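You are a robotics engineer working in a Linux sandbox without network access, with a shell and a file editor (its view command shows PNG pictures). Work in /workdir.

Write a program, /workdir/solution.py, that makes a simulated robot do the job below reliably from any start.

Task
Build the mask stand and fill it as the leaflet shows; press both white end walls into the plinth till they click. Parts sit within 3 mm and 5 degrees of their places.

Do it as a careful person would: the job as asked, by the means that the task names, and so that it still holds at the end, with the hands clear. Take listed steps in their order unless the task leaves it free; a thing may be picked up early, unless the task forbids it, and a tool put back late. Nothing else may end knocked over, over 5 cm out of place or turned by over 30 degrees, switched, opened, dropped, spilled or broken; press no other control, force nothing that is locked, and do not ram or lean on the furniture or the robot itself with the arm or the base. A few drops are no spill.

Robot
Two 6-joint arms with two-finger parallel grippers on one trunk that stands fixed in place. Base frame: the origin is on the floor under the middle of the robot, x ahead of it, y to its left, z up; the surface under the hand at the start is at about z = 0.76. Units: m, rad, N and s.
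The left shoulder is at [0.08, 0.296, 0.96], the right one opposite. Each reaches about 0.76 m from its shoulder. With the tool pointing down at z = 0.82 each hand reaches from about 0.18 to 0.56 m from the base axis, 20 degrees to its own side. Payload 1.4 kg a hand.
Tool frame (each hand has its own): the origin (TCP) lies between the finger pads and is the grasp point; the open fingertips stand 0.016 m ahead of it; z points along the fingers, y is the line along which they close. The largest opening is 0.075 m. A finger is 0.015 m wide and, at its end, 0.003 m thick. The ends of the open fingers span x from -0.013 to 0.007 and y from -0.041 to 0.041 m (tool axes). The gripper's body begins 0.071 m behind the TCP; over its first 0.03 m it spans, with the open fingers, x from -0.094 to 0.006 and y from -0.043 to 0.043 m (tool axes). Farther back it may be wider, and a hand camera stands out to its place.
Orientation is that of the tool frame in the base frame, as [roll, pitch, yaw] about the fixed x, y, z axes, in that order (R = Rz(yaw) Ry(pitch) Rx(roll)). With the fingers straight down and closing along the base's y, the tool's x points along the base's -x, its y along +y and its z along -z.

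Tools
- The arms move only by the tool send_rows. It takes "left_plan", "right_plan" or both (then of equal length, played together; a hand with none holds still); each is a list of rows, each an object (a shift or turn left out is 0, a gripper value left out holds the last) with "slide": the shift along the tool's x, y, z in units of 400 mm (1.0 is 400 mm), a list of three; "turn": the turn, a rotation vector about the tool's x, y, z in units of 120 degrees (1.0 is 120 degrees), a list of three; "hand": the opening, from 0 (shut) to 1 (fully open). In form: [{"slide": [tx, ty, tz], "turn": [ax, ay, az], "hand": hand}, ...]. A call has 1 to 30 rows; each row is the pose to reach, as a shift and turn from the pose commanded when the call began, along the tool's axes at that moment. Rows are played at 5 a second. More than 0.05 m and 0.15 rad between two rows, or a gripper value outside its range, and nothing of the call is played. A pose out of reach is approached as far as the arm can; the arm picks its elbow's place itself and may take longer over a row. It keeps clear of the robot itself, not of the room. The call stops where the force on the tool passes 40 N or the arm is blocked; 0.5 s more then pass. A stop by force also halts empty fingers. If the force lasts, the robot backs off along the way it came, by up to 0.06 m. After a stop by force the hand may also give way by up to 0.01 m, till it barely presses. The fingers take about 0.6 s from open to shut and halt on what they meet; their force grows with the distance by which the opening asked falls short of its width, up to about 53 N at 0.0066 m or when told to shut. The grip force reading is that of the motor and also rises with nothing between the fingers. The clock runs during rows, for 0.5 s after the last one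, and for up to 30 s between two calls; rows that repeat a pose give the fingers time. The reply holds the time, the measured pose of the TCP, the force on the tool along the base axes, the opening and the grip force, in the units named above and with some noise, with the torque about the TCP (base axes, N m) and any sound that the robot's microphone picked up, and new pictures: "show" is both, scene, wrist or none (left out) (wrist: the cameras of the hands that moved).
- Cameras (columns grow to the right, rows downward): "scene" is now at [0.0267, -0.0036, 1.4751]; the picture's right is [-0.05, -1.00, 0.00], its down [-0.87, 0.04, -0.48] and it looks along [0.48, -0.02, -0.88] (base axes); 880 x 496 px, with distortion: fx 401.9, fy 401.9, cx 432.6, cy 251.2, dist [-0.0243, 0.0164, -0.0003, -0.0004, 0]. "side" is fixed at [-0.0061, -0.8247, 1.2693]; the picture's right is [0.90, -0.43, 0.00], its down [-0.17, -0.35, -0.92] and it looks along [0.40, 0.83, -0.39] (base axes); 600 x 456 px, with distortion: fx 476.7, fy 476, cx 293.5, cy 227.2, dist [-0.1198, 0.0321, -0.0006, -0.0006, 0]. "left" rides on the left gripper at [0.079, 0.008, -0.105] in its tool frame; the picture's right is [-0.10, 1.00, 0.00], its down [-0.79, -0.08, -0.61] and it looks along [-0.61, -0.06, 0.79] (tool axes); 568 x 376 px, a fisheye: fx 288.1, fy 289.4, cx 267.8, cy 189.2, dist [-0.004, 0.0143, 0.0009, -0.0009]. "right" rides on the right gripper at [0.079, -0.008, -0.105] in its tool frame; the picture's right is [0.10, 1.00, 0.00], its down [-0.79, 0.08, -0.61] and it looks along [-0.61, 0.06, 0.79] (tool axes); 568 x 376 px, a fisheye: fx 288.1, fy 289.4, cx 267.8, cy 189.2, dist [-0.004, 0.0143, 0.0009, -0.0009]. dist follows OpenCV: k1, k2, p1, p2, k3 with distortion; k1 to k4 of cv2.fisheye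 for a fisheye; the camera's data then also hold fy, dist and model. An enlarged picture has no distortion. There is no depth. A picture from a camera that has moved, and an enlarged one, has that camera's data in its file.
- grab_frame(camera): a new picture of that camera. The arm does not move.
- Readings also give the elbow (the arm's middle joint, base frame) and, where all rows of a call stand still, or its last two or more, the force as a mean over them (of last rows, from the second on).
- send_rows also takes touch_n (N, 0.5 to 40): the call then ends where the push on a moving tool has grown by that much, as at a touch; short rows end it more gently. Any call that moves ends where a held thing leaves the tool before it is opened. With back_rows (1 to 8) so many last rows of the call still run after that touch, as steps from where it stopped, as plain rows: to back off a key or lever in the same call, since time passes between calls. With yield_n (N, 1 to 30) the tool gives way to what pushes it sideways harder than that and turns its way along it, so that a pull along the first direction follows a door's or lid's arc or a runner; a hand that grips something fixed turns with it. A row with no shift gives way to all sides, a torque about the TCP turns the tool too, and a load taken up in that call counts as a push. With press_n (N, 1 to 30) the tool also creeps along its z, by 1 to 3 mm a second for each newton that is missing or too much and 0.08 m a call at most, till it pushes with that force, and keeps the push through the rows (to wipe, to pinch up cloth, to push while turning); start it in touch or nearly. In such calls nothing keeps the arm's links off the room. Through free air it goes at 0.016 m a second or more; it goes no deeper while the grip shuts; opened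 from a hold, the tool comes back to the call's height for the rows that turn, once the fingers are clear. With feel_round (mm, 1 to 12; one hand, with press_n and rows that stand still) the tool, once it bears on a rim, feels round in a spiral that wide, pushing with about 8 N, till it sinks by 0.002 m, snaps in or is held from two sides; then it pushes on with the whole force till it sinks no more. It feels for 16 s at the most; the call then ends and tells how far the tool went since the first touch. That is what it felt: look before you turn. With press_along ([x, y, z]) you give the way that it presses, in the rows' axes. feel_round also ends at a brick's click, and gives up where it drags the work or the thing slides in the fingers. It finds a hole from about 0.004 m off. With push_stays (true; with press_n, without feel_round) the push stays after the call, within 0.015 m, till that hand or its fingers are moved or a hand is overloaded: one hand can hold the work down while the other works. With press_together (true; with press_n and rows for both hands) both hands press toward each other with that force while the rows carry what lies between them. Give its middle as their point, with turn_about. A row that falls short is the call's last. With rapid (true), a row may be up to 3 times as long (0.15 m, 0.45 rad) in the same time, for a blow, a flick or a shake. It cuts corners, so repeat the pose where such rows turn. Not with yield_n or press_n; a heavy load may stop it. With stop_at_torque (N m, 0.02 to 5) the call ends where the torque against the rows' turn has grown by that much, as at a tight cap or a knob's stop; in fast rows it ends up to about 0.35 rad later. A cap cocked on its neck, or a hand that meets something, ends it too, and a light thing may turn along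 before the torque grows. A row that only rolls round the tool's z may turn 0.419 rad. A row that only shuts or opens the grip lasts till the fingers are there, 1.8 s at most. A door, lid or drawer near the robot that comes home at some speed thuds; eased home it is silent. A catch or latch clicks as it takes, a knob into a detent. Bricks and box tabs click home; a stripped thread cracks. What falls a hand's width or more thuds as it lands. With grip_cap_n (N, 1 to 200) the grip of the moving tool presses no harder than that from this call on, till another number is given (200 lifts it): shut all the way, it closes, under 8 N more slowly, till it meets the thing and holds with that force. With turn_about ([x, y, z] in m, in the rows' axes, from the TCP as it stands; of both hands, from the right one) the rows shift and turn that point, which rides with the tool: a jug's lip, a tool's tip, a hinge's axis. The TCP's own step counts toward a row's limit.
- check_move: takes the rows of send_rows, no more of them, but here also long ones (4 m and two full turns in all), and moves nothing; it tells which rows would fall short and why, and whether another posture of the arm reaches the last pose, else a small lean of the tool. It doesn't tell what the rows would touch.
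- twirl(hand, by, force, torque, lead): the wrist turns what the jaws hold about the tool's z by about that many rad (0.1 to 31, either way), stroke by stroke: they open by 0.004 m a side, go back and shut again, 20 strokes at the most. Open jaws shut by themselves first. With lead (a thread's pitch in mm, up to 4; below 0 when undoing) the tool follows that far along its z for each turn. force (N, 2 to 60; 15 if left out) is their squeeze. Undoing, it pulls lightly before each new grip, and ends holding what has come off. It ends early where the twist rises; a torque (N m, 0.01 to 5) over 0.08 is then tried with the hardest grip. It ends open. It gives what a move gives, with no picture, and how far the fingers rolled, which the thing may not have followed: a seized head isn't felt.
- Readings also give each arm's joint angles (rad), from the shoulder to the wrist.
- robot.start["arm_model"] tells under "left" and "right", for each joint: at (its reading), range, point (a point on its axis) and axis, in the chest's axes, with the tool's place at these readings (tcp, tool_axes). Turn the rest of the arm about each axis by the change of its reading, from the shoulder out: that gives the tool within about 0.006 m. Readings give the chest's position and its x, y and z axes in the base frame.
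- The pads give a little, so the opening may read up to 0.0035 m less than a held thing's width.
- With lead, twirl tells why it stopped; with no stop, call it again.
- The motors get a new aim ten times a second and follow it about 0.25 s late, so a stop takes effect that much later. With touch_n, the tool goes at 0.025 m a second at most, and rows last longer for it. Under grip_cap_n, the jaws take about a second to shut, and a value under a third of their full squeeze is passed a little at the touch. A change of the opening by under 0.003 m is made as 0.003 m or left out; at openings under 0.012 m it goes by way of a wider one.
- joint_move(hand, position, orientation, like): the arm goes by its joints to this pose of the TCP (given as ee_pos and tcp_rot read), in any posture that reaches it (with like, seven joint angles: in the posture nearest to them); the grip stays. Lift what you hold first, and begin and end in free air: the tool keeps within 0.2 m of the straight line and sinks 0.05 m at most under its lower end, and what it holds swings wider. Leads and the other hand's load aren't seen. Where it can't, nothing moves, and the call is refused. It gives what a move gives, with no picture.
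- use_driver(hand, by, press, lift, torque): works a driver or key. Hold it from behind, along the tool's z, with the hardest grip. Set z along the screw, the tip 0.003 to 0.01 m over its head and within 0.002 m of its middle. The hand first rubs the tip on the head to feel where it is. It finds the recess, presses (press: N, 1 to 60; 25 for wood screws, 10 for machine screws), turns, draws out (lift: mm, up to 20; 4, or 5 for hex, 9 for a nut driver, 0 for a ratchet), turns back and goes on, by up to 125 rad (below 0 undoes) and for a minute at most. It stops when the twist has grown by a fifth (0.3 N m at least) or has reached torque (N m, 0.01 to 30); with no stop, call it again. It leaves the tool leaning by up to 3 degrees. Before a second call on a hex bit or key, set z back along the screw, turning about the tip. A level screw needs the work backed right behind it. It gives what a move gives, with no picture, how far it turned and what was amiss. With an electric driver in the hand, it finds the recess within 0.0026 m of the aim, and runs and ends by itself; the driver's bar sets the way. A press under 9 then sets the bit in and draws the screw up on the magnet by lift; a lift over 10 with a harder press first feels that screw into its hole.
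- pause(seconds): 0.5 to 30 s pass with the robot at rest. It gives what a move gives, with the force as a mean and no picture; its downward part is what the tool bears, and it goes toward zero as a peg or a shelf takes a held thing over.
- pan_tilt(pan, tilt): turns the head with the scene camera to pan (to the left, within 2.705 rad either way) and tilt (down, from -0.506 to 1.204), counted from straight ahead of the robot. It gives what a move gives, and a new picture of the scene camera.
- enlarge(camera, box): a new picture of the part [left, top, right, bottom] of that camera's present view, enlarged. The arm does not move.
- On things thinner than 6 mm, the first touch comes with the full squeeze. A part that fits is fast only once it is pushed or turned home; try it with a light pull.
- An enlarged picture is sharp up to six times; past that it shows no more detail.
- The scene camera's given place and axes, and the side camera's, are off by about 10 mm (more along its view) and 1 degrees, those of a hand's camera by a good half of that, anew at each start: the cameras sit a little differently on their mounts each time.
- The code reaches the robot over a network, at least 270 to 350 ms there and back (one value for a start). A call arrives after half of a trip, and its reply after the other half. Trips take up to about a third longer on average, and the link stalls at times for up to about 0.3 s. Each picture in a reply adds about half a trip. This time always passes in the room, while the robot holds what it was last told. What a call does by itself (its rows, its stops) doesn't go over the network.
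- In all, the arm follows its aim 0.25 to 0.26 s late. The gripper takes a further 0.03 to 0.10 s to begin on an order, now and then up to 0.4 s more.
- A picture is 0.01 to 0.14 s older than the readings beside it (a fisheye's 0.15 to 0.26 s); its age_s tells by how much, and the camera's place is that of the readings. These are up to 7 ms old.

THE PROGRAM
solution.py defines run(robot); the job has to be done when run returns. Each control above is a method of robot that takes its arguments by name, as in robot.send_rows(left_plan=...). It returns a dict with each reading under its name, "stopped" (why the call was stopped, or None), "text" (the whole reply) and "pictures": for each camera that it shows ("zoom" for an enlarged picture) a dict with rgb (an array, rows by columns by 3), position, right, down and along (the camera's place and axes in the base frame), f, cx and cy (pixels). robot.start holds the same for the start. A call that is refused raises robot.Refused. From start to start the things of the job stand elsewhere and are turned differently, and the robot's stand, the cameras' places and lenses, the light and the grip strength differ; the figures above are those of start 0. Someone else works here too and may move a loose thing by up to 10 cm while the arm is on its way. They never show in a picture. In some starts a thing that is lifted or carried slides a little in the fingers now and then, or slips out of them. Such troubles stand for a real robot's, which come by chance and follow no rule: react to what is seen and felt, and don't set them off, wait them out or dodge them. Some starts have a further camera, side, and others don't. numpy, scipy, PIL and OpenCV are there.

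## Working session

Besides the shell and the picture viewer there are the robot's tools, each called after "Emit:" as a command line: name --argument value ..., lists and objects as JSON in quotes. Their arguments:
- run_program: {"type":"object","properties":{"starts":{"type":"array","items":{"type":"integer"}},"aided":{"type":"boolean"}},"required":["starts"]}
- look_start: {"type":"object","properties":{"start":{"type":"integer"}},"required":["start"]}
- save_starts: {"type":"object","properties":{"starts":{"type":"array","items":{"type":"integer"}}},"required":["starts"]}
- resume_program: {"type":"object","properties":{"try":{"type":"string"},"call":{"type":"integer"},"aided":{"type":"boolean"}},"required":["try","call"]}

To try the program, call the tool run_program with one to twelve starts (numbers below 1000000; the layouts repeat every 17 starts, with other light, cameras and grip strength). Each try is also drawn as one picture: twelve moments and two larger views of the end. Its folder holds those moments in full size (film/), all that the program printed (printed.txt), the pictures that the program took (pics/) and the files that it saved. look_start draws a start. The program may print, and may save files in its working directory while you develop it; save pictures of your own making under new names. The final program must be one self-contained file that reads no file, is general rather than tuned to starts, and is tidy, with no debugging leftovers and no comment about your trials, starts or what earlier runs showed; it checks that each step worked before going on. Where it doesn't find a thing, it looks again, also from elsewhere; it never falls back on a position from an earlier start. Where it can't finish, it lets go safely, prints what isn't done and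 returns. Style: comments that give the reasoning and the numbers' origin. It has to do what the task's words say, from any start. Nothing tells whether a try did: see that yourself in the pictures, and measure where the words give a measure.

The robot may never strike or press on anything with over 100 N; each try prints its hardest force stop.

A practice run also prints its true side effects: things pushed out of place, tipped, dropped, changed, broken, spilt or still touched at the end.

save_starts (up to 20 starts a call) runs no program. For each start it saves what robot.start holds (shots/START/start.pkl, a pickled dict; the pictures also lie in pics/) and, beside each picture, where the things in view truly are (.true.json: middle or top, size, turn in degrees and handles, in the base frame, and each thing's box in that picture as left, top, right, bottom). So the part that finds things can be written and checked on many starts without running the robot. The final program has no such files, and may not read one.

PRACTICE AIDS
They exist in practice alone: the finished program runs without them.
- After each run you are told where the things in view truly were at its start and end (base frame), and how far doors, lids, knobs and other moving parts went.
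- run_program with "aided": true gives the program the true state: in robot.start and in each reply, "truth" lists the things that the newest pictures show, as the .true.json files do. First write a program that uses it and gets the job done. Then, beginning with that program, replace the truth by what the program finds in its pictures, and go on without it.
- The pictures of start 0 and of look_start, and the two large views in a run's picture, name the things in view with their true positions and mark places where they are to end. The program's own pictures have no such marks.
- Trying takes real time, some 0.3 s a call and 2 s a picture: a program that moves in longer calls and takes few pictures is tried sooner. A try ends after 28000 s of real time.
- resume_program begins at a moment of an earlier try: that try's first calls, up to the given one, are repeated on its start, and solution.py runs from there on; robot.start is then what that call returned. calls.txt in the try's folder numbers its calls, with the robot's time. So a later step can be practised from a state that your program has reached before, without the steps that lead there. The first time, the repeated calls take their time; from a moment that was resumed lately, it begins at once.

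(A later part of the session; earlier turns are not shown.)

View /workdir/v/a.png

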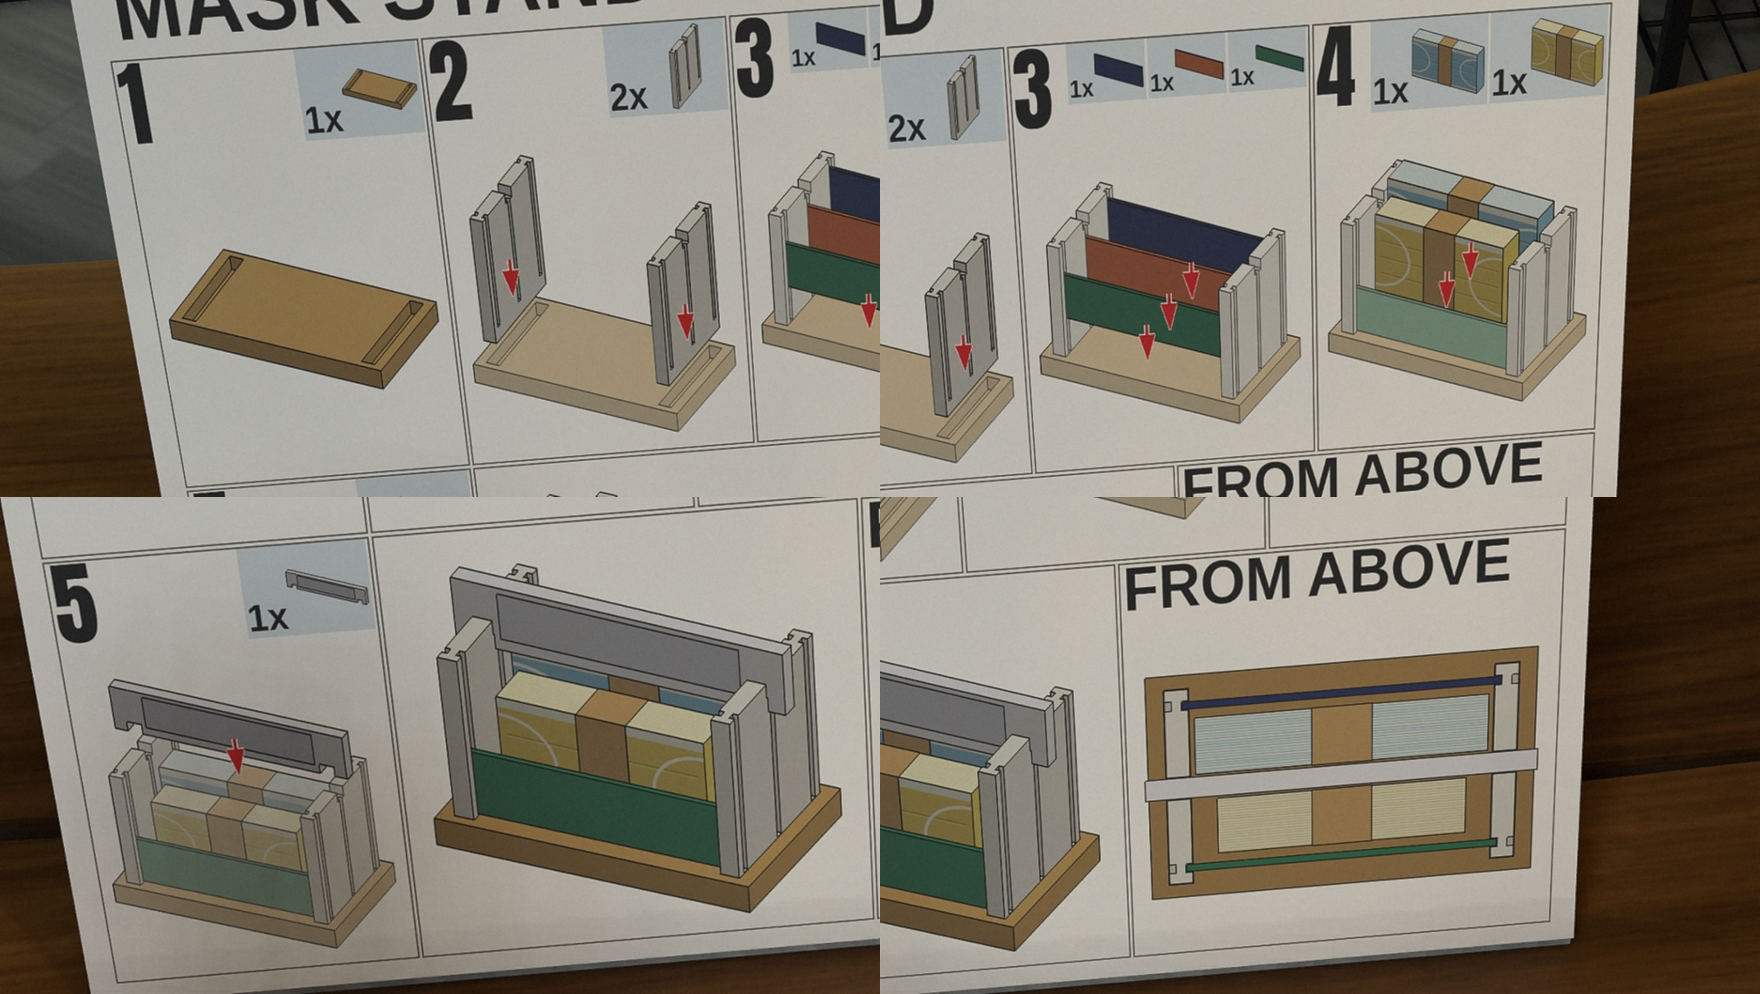

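View /workdir/v/b.png

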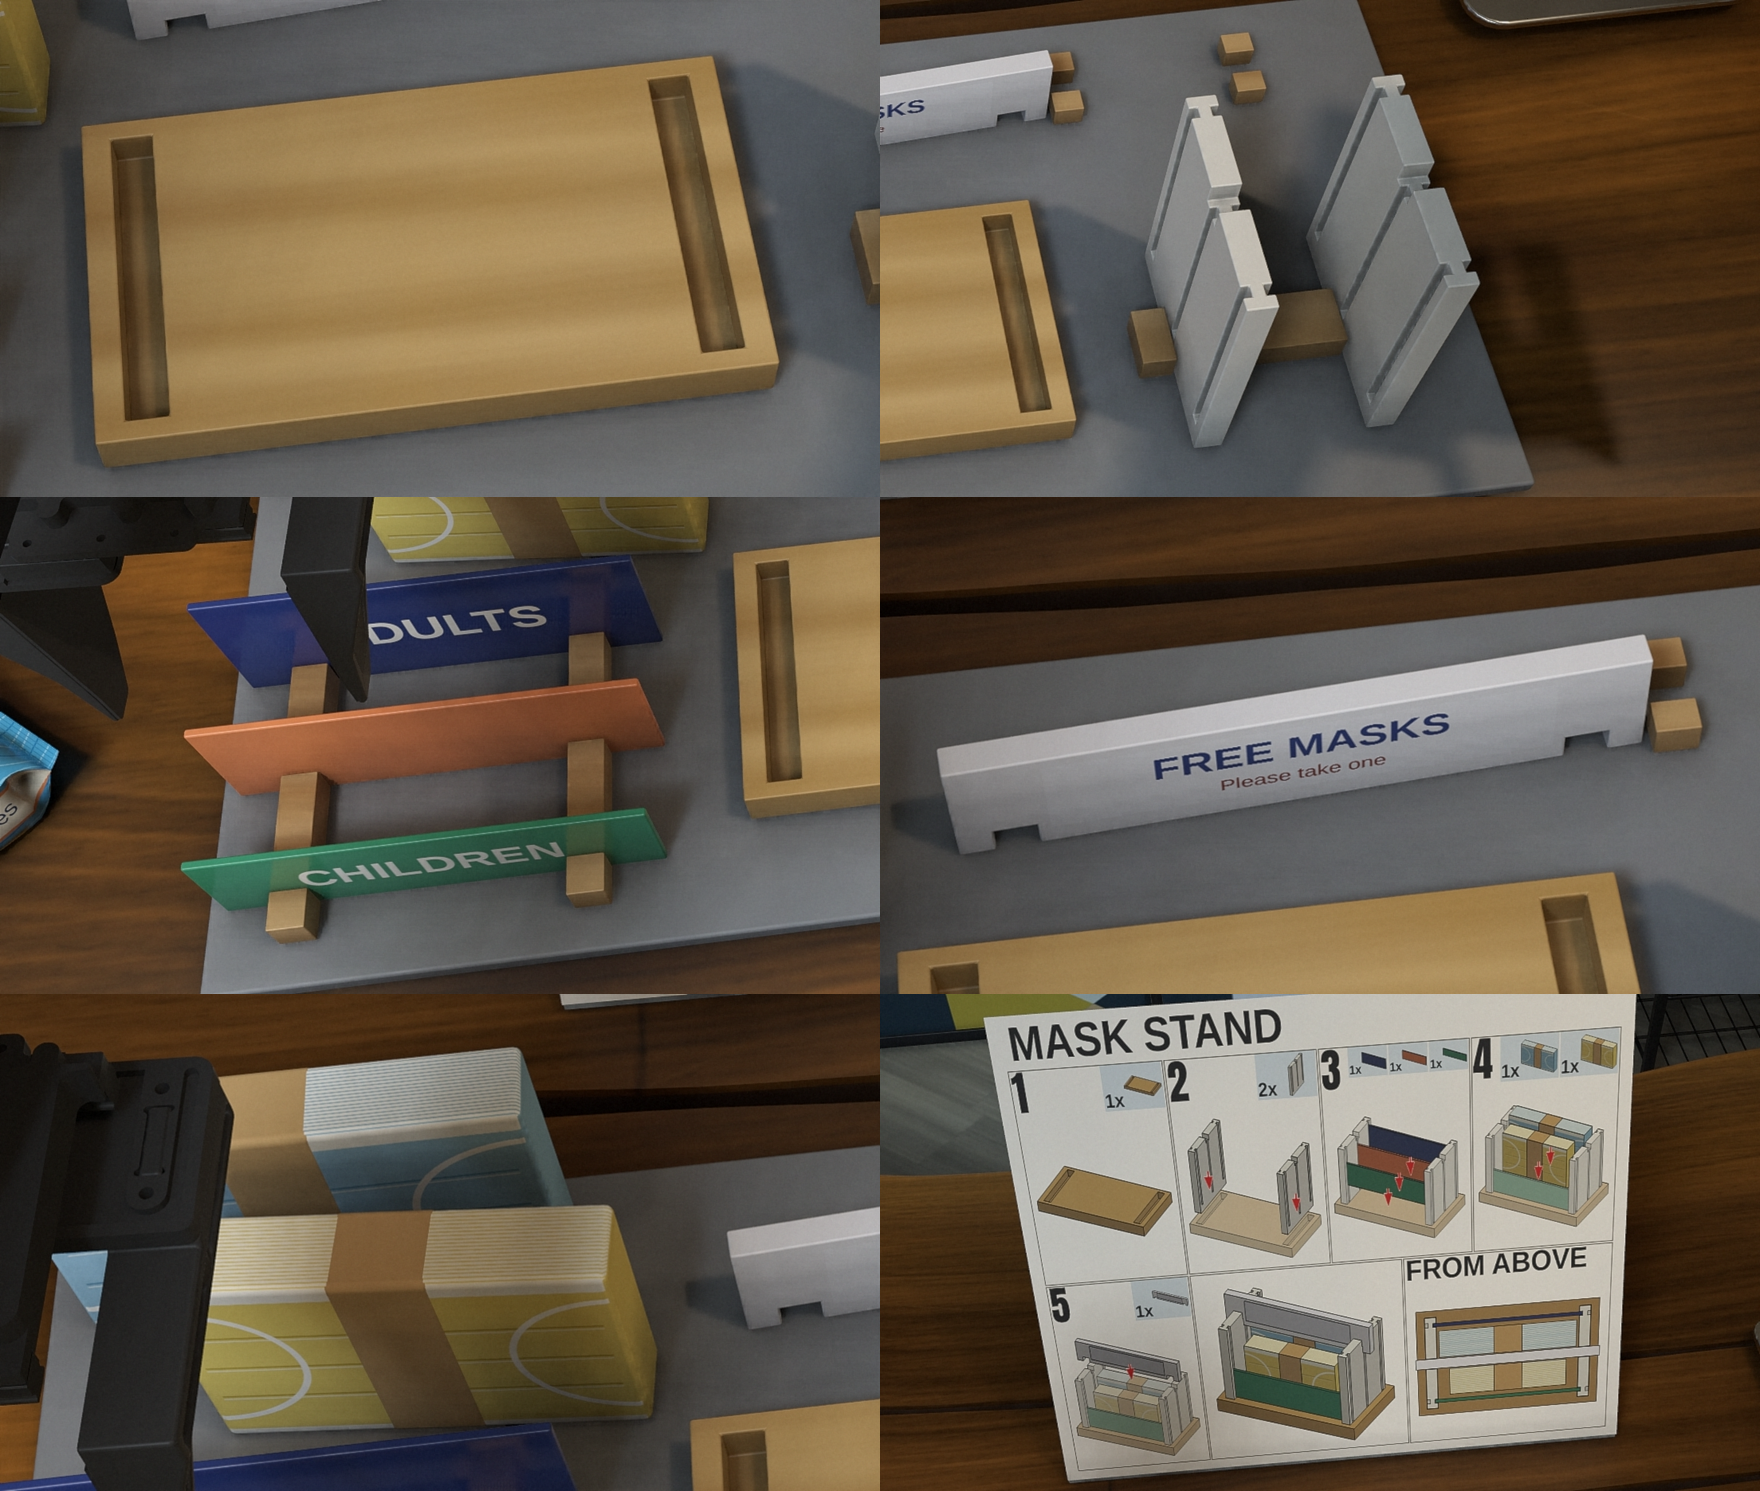

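View /workdir/runs/002_start6/film.png

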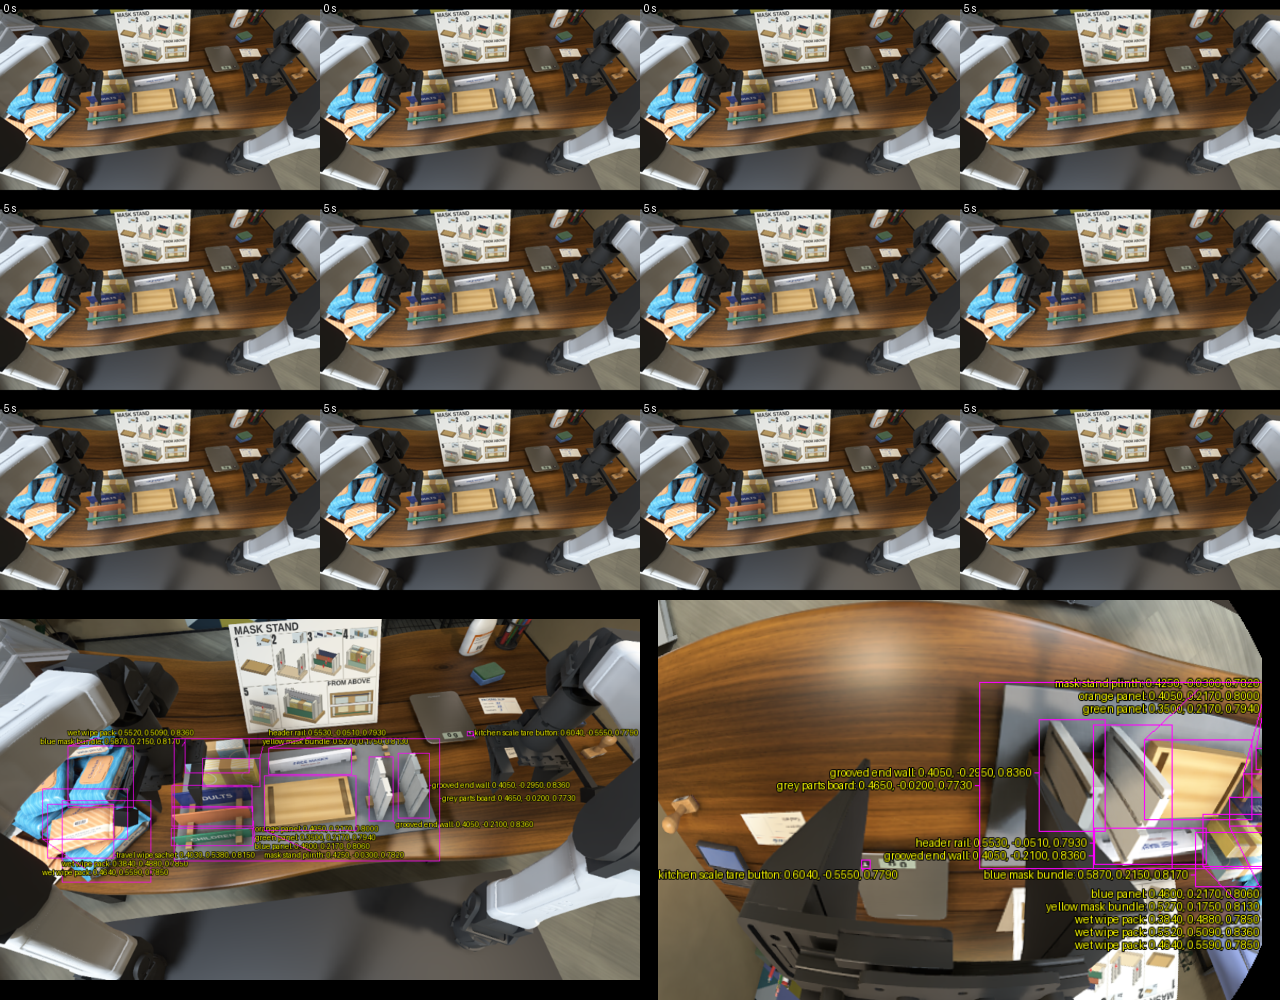

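```bash
mkdir -p /workdir/src /workdir/dev; cd /workdir; cat > dev/base.py <<'EOF'
import numpy as np, pickle
from scipy.spatial.transform import Rotation as Rot
np.set_printoptions(precision=4, suppress=True, linewidth=170)
def rv(v): return Rot.from_rotvec(v).as_matrix()
def logR(R): return Rot.from_matrix(R).as_rotvec()
def pose(R=np.eye(3), p=(0,0,0)):
    T=np.eye(4); T[:3,:3]=R; T[:3,3]=p; return T
def inv(T): return pose(T[:3,:3].T, -T[:3,:3].T@T[:3,3])
DOWN=np.diag([-1.,1,-1])
def tool(p, yaw=0., pitch=0.):
    return pose(rv([0,-np.radians(pitch),0])@rv([0,0,np.radians(yaw)])@DOWN, p)
class Chain:
    def __init__(s, m, chest):
        k=[0,1,3,4,5,6]; s.k=k
        s.at=np.array(m['at'])[k]; s.rng=np.array(m['range'])[k]
        s.pt=np.array(m['point'])[k]+chest; s.ax=np.array(m['axis'])[k]; s.ax/=np.linalg.norm(s.ax,axis=1)[:,None]
        s.T0=pose(Rot.from_matrix(np.array(m['tool_axes']).T).as_matrix(), np.array(m['tcp'])+chest)
    def fk(s,q,jac=False):
        T=np.eye(4); P=[];A=[]
        for p,a,d in zip(s.pt,s.ax,q-s.at):
            P.append(T[:3,:3]@p+T[:3,3]); A.append(T[:3,:3]@a)
            R=rv(a*d); T=T@pose(R,p-R@p)
        T=T@s.T0
        if not jac: return T
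        P=np.array(P);A=np.array(A)
        return T,np.vstack([np.cross(A,T[:3,3]-P).T,A.T]),P
    def ik(s,T,q=None):
        q=np.array([0,0.8,1.5,0.8,1.57,0.]) if q is None else q.copy()
        for i in range(60):
            F,J,_=s.fk(q,True)
            e=np.r_[T[:3,3]-F[:3,3],0.3*logR(T[:3,:3]@F[:3,:3].T)]
            if np.abs(e).max()<1e-5: break
            J[3:]*=0.3
            d=J.T@np.linalg.solve(J@J.T+1e-4*np.eye(6),e)
            q=np.clip(q+d*min(1,0.4/np.abs(d).max()),s.rng[:,0],s.rng[:,1])
        return q,np.linalg.norm(e)
class Arm:
    def __init__(s,robot,side):
        s.r=robot; s.side=side; s.last=robot.start
        s.cmd=s.read().copy()
    def read(s):
        return pose(Rot.from_euler('xyz',s.last[s.side+'_tcp_rot']).as_matrix(), s.last[s.side+'_ee_pos'])
    def rows(s,poses,hand=None,**kw):
        out=[]
        for T in poses:
            D=inv(s.cmd)@T
            row={'slide':(D[:3,3]/0.4).tolist(),'turn':(logR(D[:3,:3])/np.radians(120)).tolist()}
            if hand is not None: row['hand']=hand
            out.append(row)
        s.last=s.r.send_rows(**{s.side+'_plan':out},**kw); s.cmd=poses[-1].copy()
        return s.last
    def go(s,T,step=0.03,hand=None,**kw):
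        A=s.cmd; w=logR(T[:3,:3]@A[:3,:3].T); d=T[:3,3]-A[:3,3]
        n=int(max(1,np.ceil(np.linalg.norm(d)/step),np.ceil(np.linalg.norm(w)/0.12)))
        P=[pose(rv(w*t)@A[:3,:3],A[:3,3]+d*t) for t in np.arange(1,n+1)/n]
        for i in range(0,n,30): r=s.rows(P[i:i+30],hand,**kw)
        return r
    def err(s):
        T=s.read(); return np.r_[(T[:3,3]-s.cmd[:3,3])*1000, np.degrees(logR(T[:3,:3]@s.cmd[:3,:3].T))].round(2)
EOF
cat > solution.py <<'EOF'
import sys; sys.path.insert(0,'/workdir/dev')
from base import *
def run(robot):
    R=Arm(robot,'right'); L=Arm(robot,'left')
    log=[]
    def note(t,a):
        print(t,'err',a.err(),'pos',a.last[a.side+'_ee_pos'],'F',a.last[a.side+'_contact_force'],a.last['time'])
    def sh(T,d): T=T.copy(); T[:3,3]+=d; return T
    r=R.go(tool([0.40,-0.21,0.99]),show='wrist'); print(r['text']); print(r.keys()); note('go',R); log.append(r)
    r=robot.enlarge(camera='right',box=[134,0,434,200]); print({k:v for k,v in r['pictures']['zoom'].items() if k!='rgb'}); print({k:v for k,v in log[-1]['pictures']['right'].items() if k!='rgb'}); log.append(r)
    r=robot.enlarge(camera='right',box=[0,0,568,376]); print({k:v for k,v in r['pictures']['zoom'].items() if k!='rgb'}); log.append(r)
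    for ax in range(3):
        for s in (1,-1):
            for i in range(5):
                R.rows([sh(R.cmd,np.eye(3)[ax]*0.001*s)]); note(f'step{ax}{s}',R)
    T=R.cmd.copy()
    for amp in (0.004,0.008):
        for k in range(3):
            R.go(sh(T,np.random.randn(3)*0.015)); R.go(T); note('back',R)
            R.rows([sh(T,np.array([1,1,1])*amp*(1-i/8)*(-1)**i) for i in range(9)]); note('dither',R)
    R.last=robot.pause(seconds=3); note('pause',R)
    pickle.dump(log,open('log.pkl','wb'))
EOF
```

```text
(no output)
```

Emit:
run_program --starts '[6]'

```text
start 6: the program ran to its end; ended at 71 s after 52 calls; force stops 0; side effects: none; picture: runs/003_start6/film.png
truly, at the start (base frame, m): green panel middle [0.35, 0.217, 0.794], turned -90.0 degrees; orange panel middle [0.405, 0.217, 0.8], turned -90.0 degrees; blue panel middle [0.46, 0.217, 0.806], turned -90.0 degrees; yellow mask bundle middle [0.527, 0.175, 0.813], turned 85.0 degrees; blue mask bundle middle [0.587, 0.215, 0.817], turned -90.0 degrees; header rail middle [0.553, -0.051, 0.793], turned -86.0 degrees; grooved end wall middle [0.405, -0.21, 0.836], turned -90.0 degrees; grooved end wall middle [0.405, -0.295, 0.836], turned -90.0 degrees; mask stand plinth middle [0.425, -0.03, 0.782], turned -90.0 degrees; wet wipe pack middle [0.384, 0.488, 0.785], turned -40.0 degrees; grey parts board middle [0.465, -0.02, 0.773], turned -90.0 degrees; travel wipe sachet middle [0.403, 0.538, 0.815], turned -78.0 degrees; wet wipe pack middle [0.552, 0.509, 0.836], turned -7.0 degrees; kitchen scale tare button middle [0.604, -0.555, 0.779], slid to -0.0 (shut 0.0, open 0.002); wet wipe pack middle [0.464, 0.559, 0.785], turned -37.0 degrees
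truly, at the end (base frame, m): green panel middle [0.35, 0.217, 0.794], turned -90.0 degrees; orange panel middle [0.405, 0.217, 0.8], turned -90.0 degrees; blue panel middle [0.46, 0.217, 0.806], turned -90.0 degrees; yellow mask bundle middle [0.527, 0.175, 0.813], turned 85.0 degrees; blue mask bundle middle [0.587, 0.215, 0.817], turned -90.0 degrees; header rail middle [0.553, -0.051, 0.793], turned -86.0 degrees; grooved end wall middle [0.405, -0.21, 0.836], turned -90.0 degrees; grooved end wall middle [0.405, -0.295, 0.836], turned -90.0 degrees; mask stand plinth middle [0.425, -0.03, 0.782], turned -90.0 degrees; grey parts board middle [0.465, -0.02, 0.773], turned -90.0 degrees; wet wipe pack middle [0.384, 0.488, 0.785], turned -40.0 degrees; travel wipe sachet middle [0.403, 0.538, 0.815], turned -78.0 degrees; wet wipe pack middle [0.552, 0.509, 0.836], turned -7.0 degrees; wet wipe pack middle [0.464, 0.559, 0.785], turned -37.0 degrees; mask stand leaflet middle [0.803, -0.079, 0.893], turned -91.0 degrees
truly, parts that move: kitchen scale tare button slides from 0 (shut) to 2 (open) mm: -0 at the start, -0 to -0 on the way, -0 at the end
rr [ 1.2   2.2  -1.6   0.09  0.11 -0.09] pos [0.4012, -0.2078, 0.9884] F [-0.3, 0.7, -0.2] 25.2
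step21 err [ 1.1   2.   -2.5   0.09  0.17 -0.21] pos [0.4011, -0.208, 0.9885] F [-0.8, -0.8, -0.5] 26.3
step21 err [ 0.5   2.5  -3.4   0.09  0.29 -0.09] pos [0.4005, -0.2075, 0.9886] F [-2.4, -0.4, -2.1] 27.4
step21 err [ 1.    2.1  -4.4   0.09  0.17 -0.09] pos [0.401, -0.2079, 0.9886] F [-1.0, -0.7, -0.6] 28.5
step21 err [ 0.8   2.1  -3.9   0.09  0.17 -0.09] pos [0.4008, -0.2079, 0.9901] F [-3.1, -0.9, -2.1] 29.5
step21 err [ 1.3   2.4  -2.7   0.09 -0.   -0.09] pos [0.4013, -0.2076, 0.9923] F [-1.4, -0.3, -0.7] 30.6
step2-1 err [ 1.6   1.9  -1.8   0.21 -0.11 -0.21] pos [0.4016, -0.2081, 0.9922] F [0.4, 0.7, 1.1] 31.7
step2-1 err [ 1.5   2.   -0.8   0.21 -0.11 -0.21] pos [0.4015, -0.208, 0.9922] F [-0.4, 0.5, 0.1] 32.8
step2-1 err [-0.6   1.4  -2.3   0.02  0.52 -0.21] pos [0.3994, -0.2086, 0.9897] F [-0.7, -0.2, 0.1] 33.8
step2-1 err [-0.6   1.6  -1.2   0.02  0.52 -0.21] pos [0.3994, -0.2084, 0.9898] F [3.4, 0.3, 1.5] 34.9
step2-1 err [-1.    1.   -1.    0.02  0.57 -0.21] pos [0.399, -0.209, 0.989] F [1.4, 0.7, 0.7] 36.0
back err [-1.4  -2.8   1.8   0.21 -0.52  0.09] pos [0.3986, -0.2128, 0.9918] F [-5.4, -1.8, -3.1] 38.5
dither err [ 0.   -0.4  -0.8   0.09  0.11 -0.03] pos [0.4, -0.2104, 0.9892] F [0.3, 0.3, 0.2] 41.2
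back err [-6.3   2.7   1.6   0.09  0.23  0.09] pos [0.3937, -0.2073, 0.9916] F [-4.2, -0.2, -1.5] 43.5
dither err [-1.2   0.6  -1.6   0.02  0.52  0.09] pos [0.3988, -0.2094, 0.9884] F [-1.2, -0.3, -0.6] 46.2
back err [-2.   -1.7   3.7   0.09 -0.11  0.02] pos [0.398, -0.2117, 0.9937] F [-3.1, -0.3, -0.4] 48.3
dither err [-0.4   0.6   0.8   0.09  0.11  0.03] pos [0.3996, -0.2094, 0.9908] F [-2.8, -0.7, -1.6] 51.0
back err [-0.9  -1.4  -1.7  -0.03  0.29 -0.03] pos [0.3991, -0.2114, 0.9883] F [0.1, -0.6, -0.9] 53.6
dither err [-1.2   0.6   0.1   0.09 -0.   -0.02] pos [0.3988, -0.2094, 0.9901] F [-2.9, -1.3, -2.2] 56.3
back err [-12.7    3.   -17.9   -0.09   0.92   0.03] pos [0.3873, -0.207, 0.9721] F [6.0, 1.2, 1.9] 58.7
dither err [-15.1    4.5  -16.4    0.09   0.4   -0.02] pos [0.3849, -0.2055, 0.9736] F [0.0, -0.6, -1.0] 61.3
back err [-14.9    3.1  -15.4    0.32  -0.57   0.09] pos [0.3851, -0.2069, 0.9746] F [-5.6, -1.3, -3.6] 63.9
dither err [-14.4    5.3  -14.3    0.21   0.     0.09] pos [0.3856, -0.2047, 0.9757] F [-1.7, -0.1, -1.6] 66.5
pause err [-14.1    5.3  -14.3    0.21   0.     0.09] pos [0.3859, -0.2047, 0.9757] F [-0.8, 1.1, 0.1] 70.4
```

```bash
cd /workdir; cat runs/003*/printed.txt
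```

```text
time: 2.3
left_ee_pos: [0.3311, 0.2177, 0.9922]
left_tcp_rot: [-3.136, 0.011, 3.14]
left_contact_force: [0.0, 0.5, -0.8]
left_ft_torque: [-0.01, 0.02, 0.01]
left_gripper_width: 0.075
left_grip_force: 0.1
left_joint angles: [0.255, 0.194, 0.0, 1.56, 1.375, 1.569, 0.253]
left_elbow: [0.1291, 0.282, 1.2192]
right_ee_pos: [0.4027, -0.2106, 0.9905]
right_tcp_rot: [3.136, 0.007, 3.141]
right_contact_force: [-4.6, -2.7, -2.1]
right_ft_torque: [0.06, -0.04, 0.06]
right_gripper_width: 0.075
right_grip_force: 0.1
right_joint angles: [0.225, 0.497, 0.0, 1.159, 1.478, 1.567, 0.227]
right_elbow: [0.202, -0.2669, 1.1921]
right joints allow a turn about the tool's z of: [1.745, -2.269]
chest position: [0.0, -0.0001, 0.9601]
chest axes: [[1.0, 0.0, 0.0], [0.0, 1.0, 0.0], [0.0, 0.0, 1.0]]
head pan, tilt: [-0.122, 1.037]
dict_keys(['stopped', 'text', 'time', 'left_ee_pos', 'left_tcp_rot', 'left_contact_force', 'left_ft_torque', 'left_gripper_width', 'left_grip_force', 'left_joint angles', 'left_elbow', 'right_ee_pos', 'right_tcp_rot', 'right_contact_force', 'right_ft_torque', 'right_gripper_width', 'right_grip_force', 'right_joint angles', 'right_elbow', "right joints allow a turn about the tool's z of", 'chest position', 'chest axes', 'head pan, tilt', 'pictures'])
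go err [ 2.7  -0.6   0.5   0.32 -0.4  -0.03] pos [0.4027, -0.2106, 0.9905] F [-4.6, -2.7, -2.1] 2.3
{'position': array([ 0.3233, -0.2183,  1.0946]), 'right': array([-0.0977,  0.9952,  0.004 ]), 'down': array([0.78  , 0.0741, 0.6214]), 'along': array([ 0.6181,  0.0637, -0.7835]), 'f': 413.0, 'cx': 245.6, 'cy': 457.7, 'age_s': 0.203}
{'position': array([ 0.323 , -0.2184,  1.0949]), 'right': array([-0.0966,  0.9953,  0.0037]), 'down': array([0.783 , 0.0737, 0.6176]), 'along': array([ 0.6144,  0.0626, -0.7865]), 'f': 288.1, 'cx': 267.8, 'cy': 189.2, 'fy': 289.4, 'dist': array([-0.004 ,  0.0143,  0.0009, -0.0009]), 'model': 'fisheye', 'age_s': 0.222}
{'position': array([ 0.3232, -0.2183,  1.0946]), 'right': array([-0.0975,  0.9952,  0.0044]), 'down': array([0.7807, 0.0738, 0.6206]), 'along': array([ 0.6173,  0.0639, -0.7841]), 'f': 132.4, 'cx': 283.8, 'cy': 283.8, 'age_s': 0.218}
step01 err [ 2.5  -0.6   0.6   0.32 -0.57  0.04] pos [0.4035, -0.2106, 0.9906] F [-1.5, -0.4, 0.2] 4.7
step01 err [ 1.2  -0.6   0.6   0.32 -0.57  0.04] pos [0.4032, -0.2106, 0.9906] F [-3.0, -0.2, -1.5] 5.8
step01 err [ 0.4  -0.6   0.6   0.32 -0.57  0.04] pos [0.4034, -0.2106, 0.9906] F [-1.7, -0.7, -1.2] 7.0
step01 err [ 0.   -0.5   1.    0.32 -0.69  0.04] pos [0.404, -0.2105, 0.991] F [-4.0, -0.5, -1.1] 8.1
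step01 err [ 0.4  -0.4   1.3   0.32 -0.69  0.04] pos [0.4054, -0.2104, 0.9913] F [-4.0, -1.7, -2.5] 9.2
step0-1 err [ 1.1  -0.1   1.4   0.32 -0.69  0.04] pos [0.4051, -0.2101, 0.9914] F [-2.5, -1.0, -0.4] 10.3
step0-1 err [ 2.3   0.1   1.5   0.32 -0.8  -0.02] pos [0.4053, -0.2099, 0.9915] F [1.4, 0.3, 0.5] 11.3
step0-1 err [ 2.9   0.1   1.5   0.32 -0.69  0.04] pos [0.4049, -0.2099, 0.9915] F [0.1, 0.7, 0.7] 12.4
step0-1 err [ 3.2   0.    0.4   0.32 -0.52 -0.03] pos [0.4042, -0.21, 0.9904] F [1.2, 0.2, 1.3] 13.4
step0-1 err [ 2.7  -0.3  -0.9   0.21 -0.11 -0.02] pos [0.4027, -0.2103, 0.9891] F [1.7, 0.9, 0.7] 14.5
step11 err [ 2.3  -1.2  -1.3   0.09 -0.   -0.02] pos [0.4023, -0.2102, 0.9887] F [2.1, 0.8, 0.9] 15.6
step11 err [ 1.5  -1.5  -1.7   0.09  0.11 -0.02] pos [0.4015, -0.2095, 0.9883] F [2.4, 0.9, 1.0] 16.7
step11 err [ 1.3  -1.2  -1.8   0.09  0.23  0.09] pos [0.4013, -0.2082, 0.9882] F [0.9, 0.0, 0.6] 17.7
step11 err [ 1.   -0.6  -1.7   0.09  0.11  0.09] pos [0.401, -0.2066, 0.9883] F [0.6, -0.4, 0.5] 18.8
step11 err [ 0.9  -1.2  -1.7   0.09  0.11 -0.02] pos [0.4009, -0.2062, 0.9883] F [1.5, -0.9, 0.1] 19.8
step1-1 err [ 0.9  -0.3  -1.7   0.09  0.23 -0.02] pos [0.4009, -0.2063, 0.9883] F [0.4, 0.2, 0.3] 20.9
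step1-1 err [ 1.    0.4  -1.6   0.09  0.11 -0.02] pos [0.401, -0.2066, 0.9884] F [0.2, -0.4, 0.3] 22.1
step1-1 err [ 0.9   1.3  -1.6   0.09  0.23 -0.02] pos [0.4009, -0.2067, 0.9884] F [-0.5, 0.5, -0.7] 23.1
step1-1 err [ 1.    1.5  -1.5   0.09  0.11 -0.09] pos [0.401, -0.2075, 0.9885] F [1.7, -0.6, 0.5] 24.2
step1-1 err [ 1.2   2.2  -1.6   0.09  0.11 -0.09] pos [0.4012, -0.2078, 0.9884] F [-0.3, 0.7, -0.2] 25.2
step21 err [ 1.1   2.   -2.5   0.09  0.17 -0.21] pos [0.4011, -0.208, 0.9885] F [-0.8, -0.8, -0.5] 26.3
step21 err [ 0.5   2.5  -3.4   0.09  0.29 -0.09] pos [0.4005, -0.2075, 0.9886] F [-2.4, -0.4, -2.1] 27.4
step21 err [ 1.    2.1  -4.4   0.09  0.17 -0.09] pos [0.401, -0.2079, 0.9886] F [-1.0, -0.7, -0.6] 28.5
step21 err [ 0.8   2.1  -3.9   0.09  0.17 -0.09] pos [0.4008, -0.2079, 0.9901] F [-3.1, -0.9, -2.1] 29.5
step21 err [ 1.3   2.4  -2.7   0.09 -0.   -0.09] pos [0.4013, -0.2076, 0.9923] F [-1.4, -0.3, -0.7] 30.6
step2-1 err [ 1.6   1.9  -1.8   0.21 -0.11 -0.21] pos [0.4016, -0.2081, 0.9922] F [0.4, 0.7, 1.1] 31.7
step2-1 err [ 1.5   2.   -0.8   0.21 -0.11 -0.21] pos [0.4015, -0.208, 0.9922] F [-0.4, 0.5, 0.1] 32.8
step2-1 err [-0.6   1.4  -2.3   0.02  0.52 -0.21] pos [0.3994, -0.2086, 0.9897] F [-0.7, -0.2, 0.1] 33.8
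step2-1 err [-0.6   1.6  -1.2   0.02  0.52 -0.21] pos [0.3994, -0.2084, 0.9898] F [3.4, 0.3, 1.5] 34.9
step2-1 err [-1.    1.   -1.    0.02  0.57 -0.21] pos [0.399, -0.209, 0.989] F [1.4, 0.7, 0.7] 36.0
back err [-1.4  -2.8   1.8   0.21 -0.52  0.09] pos [0.3986, -0.2128, 0.9918] F [-5.4, -1.8, -3.1] 38.5
dither err [ 0.   -0.4  -0.8   0.09  0.11 -0.03] pos [0.4, -0.2104, 0.9892] F [0.3, 0.3, 0.2] 41.2
back err [-6.3   2.7   1.6   0.09  0.23  0.09] pos [0.3937, -0.2073, 0.9916] F [-4.2, -0.2, -1.5] 43.5
dither err [-1.2   0.6  -1.6   0.02  0.52  0.09] pos [0.3988, -0.2094, 0.9884] F [-1.2, -0.3, -0.6] 46.2
back err [-2.   -1.7   3.7   0.09 -0.11  0.02] pos [0.398, -0.2117, 0.9937] F [-3.1, -0.3, -0.4] 48.3
dither err [-0.4   0.6   0.8   0.09  0.11  0.03] pos [0.3996, -0.2094, 0.9908] F [-2.8, -0.7, -1.6] 51.0
back err [-0.9  -1.4  -1.7  -0.03  0.29 -0.03] pos [0.3991, -0.2114, 0.9883] F [0.1, -0.6, -0.9] 53.6
dither err [-1.2   0.6   0.1   0.09 -0.   -0.02] pos [0.3988, -0.2094, 0.9901] F [-2.9, -1.3, -2.2] 56.3
back err [-12.7    3.   -17.9   -0.09   0.92   0.03] pos [0.3873, -0.207, 0.9721] F [6.0, 1.2, 1.9] 58.7
dither err [-15.1    4.5  -16.4    0.09   0.4   -0.02] pos [0.3849, -0.2055, 0.9736] F [0.0, -0.6, -1.0] 61.3
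back err [-14.9    3.1  -15.4    0.32  -0.57   0.09] pos [0.3851, -0.2069, 0.9746] F [-5.6, -1.3, -3.6] 63.9
dither err [-14.4    5.3  -14.3    0.21   0.     0.09] pos [0.3856, -0.2047, 0.9757] F [-1.7, -0.1, -1.6] 66.5
pause err [-14.1    5.3  -14.3    0.21   0.     0.09] pos [0.3859, -0.2047, 0.9757] F [-0.8, 1.1, 0.1] 70.4
```

```bash
cd /workdir; ls runs/003*/pics; cat > dev/mont.py <<'EOF'
import sys
from PIL import Image
def mont(files,out,cols=2,scale=1):
    ims=[Image.open(f) if isinstance(f,str) else Image.fromarray(f) for f in files]
    if scale!=1: ims=[i.resize((int(i.width*scale),int(i.height*scale)),Image.LANCZOS) for i in ims]
    w=max(i.width for i in ims); h=max(i.height for i in ims); rows=(len(ims)+cols-1)//cols
    W=Image.new('RGB',(w*cols,h*rows))
    for j,i in enumerate(ims): W.paste(i,((j%cols)*w,(j//cols)*h))
    W.save(out)
if __name__=='__main__': mont(sys.argv[3:],'/workdir/v/a.png',int(sys.argv[1]),float(sys.argv[2]))
EOF
python3 dev/mont.py 3 1 runs/003*/pics/00[123]*.png
```

```text
000_left.json
000_left.png
000_right.json
000_right.png
000_scene.json
000_scene.png
000_side.json
000_side.png
001_right.json
001_right.png
002_zoom.json
002_zoom.png
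003_zoom.json
003_zoom.png
```

View /workdir/v/a.png

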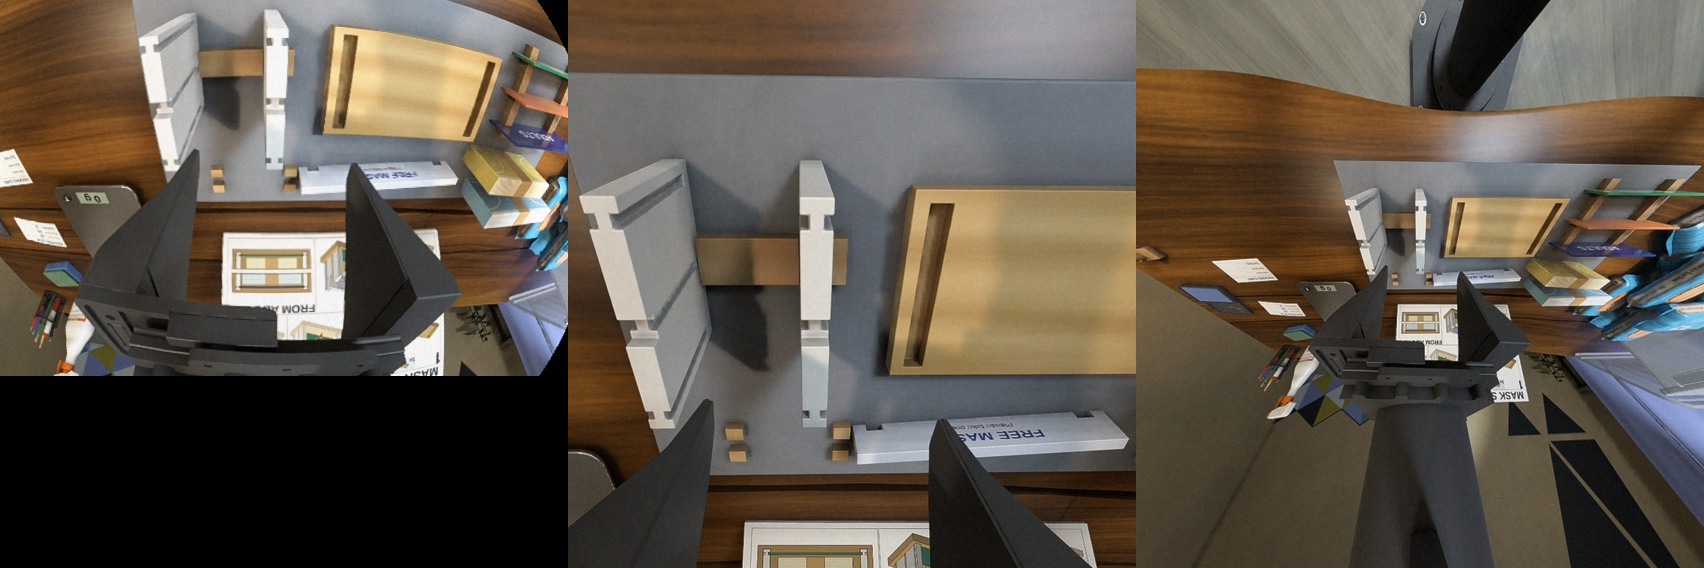

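```bash
cd /workdir; cat > solution.py <<'EOF'
import sys; sys.path.insert(0,'/workdir/dev')
from base import *
def run(robot):
    R=Arm(robot,'right'); L=Arm(robot,'left')
    C=Chain(robot.start['arm_model']['right'],np.array(robot.start['chest position']))
    log=[]; out=open('exp.txt','w')
    def note(t,a=R):
        qc,_=C.ik(a.cmd); qm,_=C.ik(a.read(),qc)
        print(t,a.last['time'],'dq',((qm-qc)*1000).round(1),'q',((qm-q0)*1000).round(1),'F',a.last[a.side+'_contact_force'],file=out)
    def pic(cam,box):
        r=robot.enlarge(camera=cam,box=box); log.append((cam,r['pictures']['zoom']))
    T=tool([0.40,-0.10,0.97]); q0,_=C.ik(T)
    R.go(T); note('go')
    for i in range(8): R.last=robot.pause(seconds=0.5 if i<5 else 3); note('pause')
    q=q0.copy()
    for s in (1,-1,1):
        for i in range(8):
            q=q+0.002*s; R.rows([C.fk(q)]); note('step%d'%s)
        for i in range(3): R.last=robot.pause(seconds=1); note('pause')
    for s in (1,-1):
        R.rows([C.fk(q0+s*0.05*(1-i/10)) for i in range(11)]); note('ramp')
        for i in range(3): R.last=robot.pause(seconds=0.5); note('pause')
    # close-ups
    R.go(tool([0.42,-0.11,0.90])); robot.pause(seconds=1); pic('right',[150,0,400,170]); pic('right',[0,0,230,200])
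    R.go(tool([0.42,-0.11,0.96])); R.go(tool([0.40,-0.24,0.95])); robot.pause(seconds=1); pic('right',[134,0,434,200]); pic('right',[250,0,450,170])
    R.go(tool([0.40,-0.05,0.96])); R.go(tool([0.42,-0.06,0.90],yaw=-90)); robot.pause(seconds=1); pic('right',[120,0,420,200]); 
    r=robot.grab_frame(camera='right')
    R.go(tool([0.42,-0.06,0.96],yaw=-90));R.go(tool([0.49,-0.05,0.88],yaw=0,pitch=20)); robot.pause(seconds=1); pic('right',[120,0,420,200]);
    R.go(tool([0.35,-0.40,0.99]))
    L.go(tool([0.42,0.2,0.93])); robot.pause(seconds=1); pic('left',[120,0,420,200]);
    L.go(tool([0.42,0.2,0.93],yaw=-90)); robot.pause(seconds=1); pic('left',[120,0,420,200]);
    L.go(tool([0.30,0.42,0.99]))
    pic('scene',[230,150,620,330])
    pickle.dump(log,open('log.pkl','wb'))
EOF
```

```text
(no output)
```

Emit:
run_program --starts '[6]'

```text
start 6: the program crashed; ended at 71 s after 47 calls; force stops 0; side effects: none; picture: runs/004_start6/film.png
truly, at the start (base frame, m): green panel middle [0.35, 0.217, 0.794], turned -90.0 degrees; orange panel middle [0.405, 0.217, 0.8], turned -90.0 degrees; blue panel middle [0.46, 0.217, 0.806], turned -90.0 degrees; yellow mask bundle middle [0.527, 0.175, 0.813], turned 85.0 degrees; blue mask bundle middle [0.587, 0.215, 0.817], turned -90.0 degrees; header rail middle [0.553, -0.051, 0.793], turned -86.0 degrees; grooved end wall middle [0.405, -0.21, 0.836], turned -90.0 degrees; grooved end wall middle [0.405, -0.295, 0.836], turned -90.0 degrees; mask stand plinth middle [0.425, -0.03, 0.782], turned -90.0 degrees; wet wipe pack middle [0.384, 0.488, 0.785], turned -40.0 degrees; grey parts board middle [0.465, -0.02, 0.773], turned -90.0 degrees; travel wipe sachet middle [0.403, 0.538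, 0.815], turned -78.0 degrees; wet wipe pack middle [0.552, 0.509, 0.836], turned -7.0 degrees; kitchen scale tare button middle [0.604, -0.555, 0.779], slid to -0.0 (shut 0.0, open 0.002); wet wipe pack middle [0.464, 0.559, 0.785], turned -37.0 degrees
truly, at the end (base frame, m): green panel middle [0.35, 0.217, 0.794], turned -90.0 degrees; orange panel middle [0.405, 0.217, 0.8], turned -90.0 degrees; blue panel middle [0.46, 0.217, 0.806], turned -90.0 degrees; yellow mask bundle middle [0.527, 0.175, 0.813], turned 85.0 degrees; blue mask bundle middle [0.587, 0.215, 0.817], turned -90.0 degrees; header rail middle [0.553, -0.051, 0.793], turned -86.0 degrees; grooved end wall middle [0.405, -0.21, 0.836], turned -90.0 degrees; grooved end wall middle [0.405, -0.295, 0.836], turned -90.0 degrees; mask stand plinth middle [0.425, -0.03, 0.782], turned -90.0 degrees; grey parts board middle [0.465, -0.02, 0.773], turned -90.0 degrees; wet wipe pack middle [0.384, 0.488, 0.785], turned -40.0 degrees; travel wipe sachet middle [0.403, 0.538, 0.815], turned -78.0 degrees; wet wipe pack middle [0.552, 0.509, 0.836], turned -7.0 degrees; wet wipe pack middle [0.464, 0.559, 0.785], turned -37.0 degrees; mask stand leaflet middle [0.803, -0.079, 0.893], turned -91.0 degrees
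truly, parts that move: kitchen scale tare button slides from 0 (shut) to 2 (open) mm: -0 at the start, -0 to -0 on the way, -0 at the end
Traceback (most recent call last):
  File "solution.py", line 21, in run
    R.rows([C.fk(q0+s*0.05*(1-i/10)) for i in range(11)]); note('ramp')
    ~~~~~~^^^^^^^^^^^^^^^^^^^^^^^^^^^^^^^^^^^^^^^^^^^^^^^
  File "/workdir/dev/base.py", line 50, in rows
    s.last=s.r.send_rows(**{s.side+'_plan':out},**kw); s.cmd=poses[-1].copy()
           ~~~~~~~~~~~~~^^^^^^^^^^^^^^^^^^^^^^^^^^^^^
Refused: row 1 steps farther than a row can; nothing moved
```

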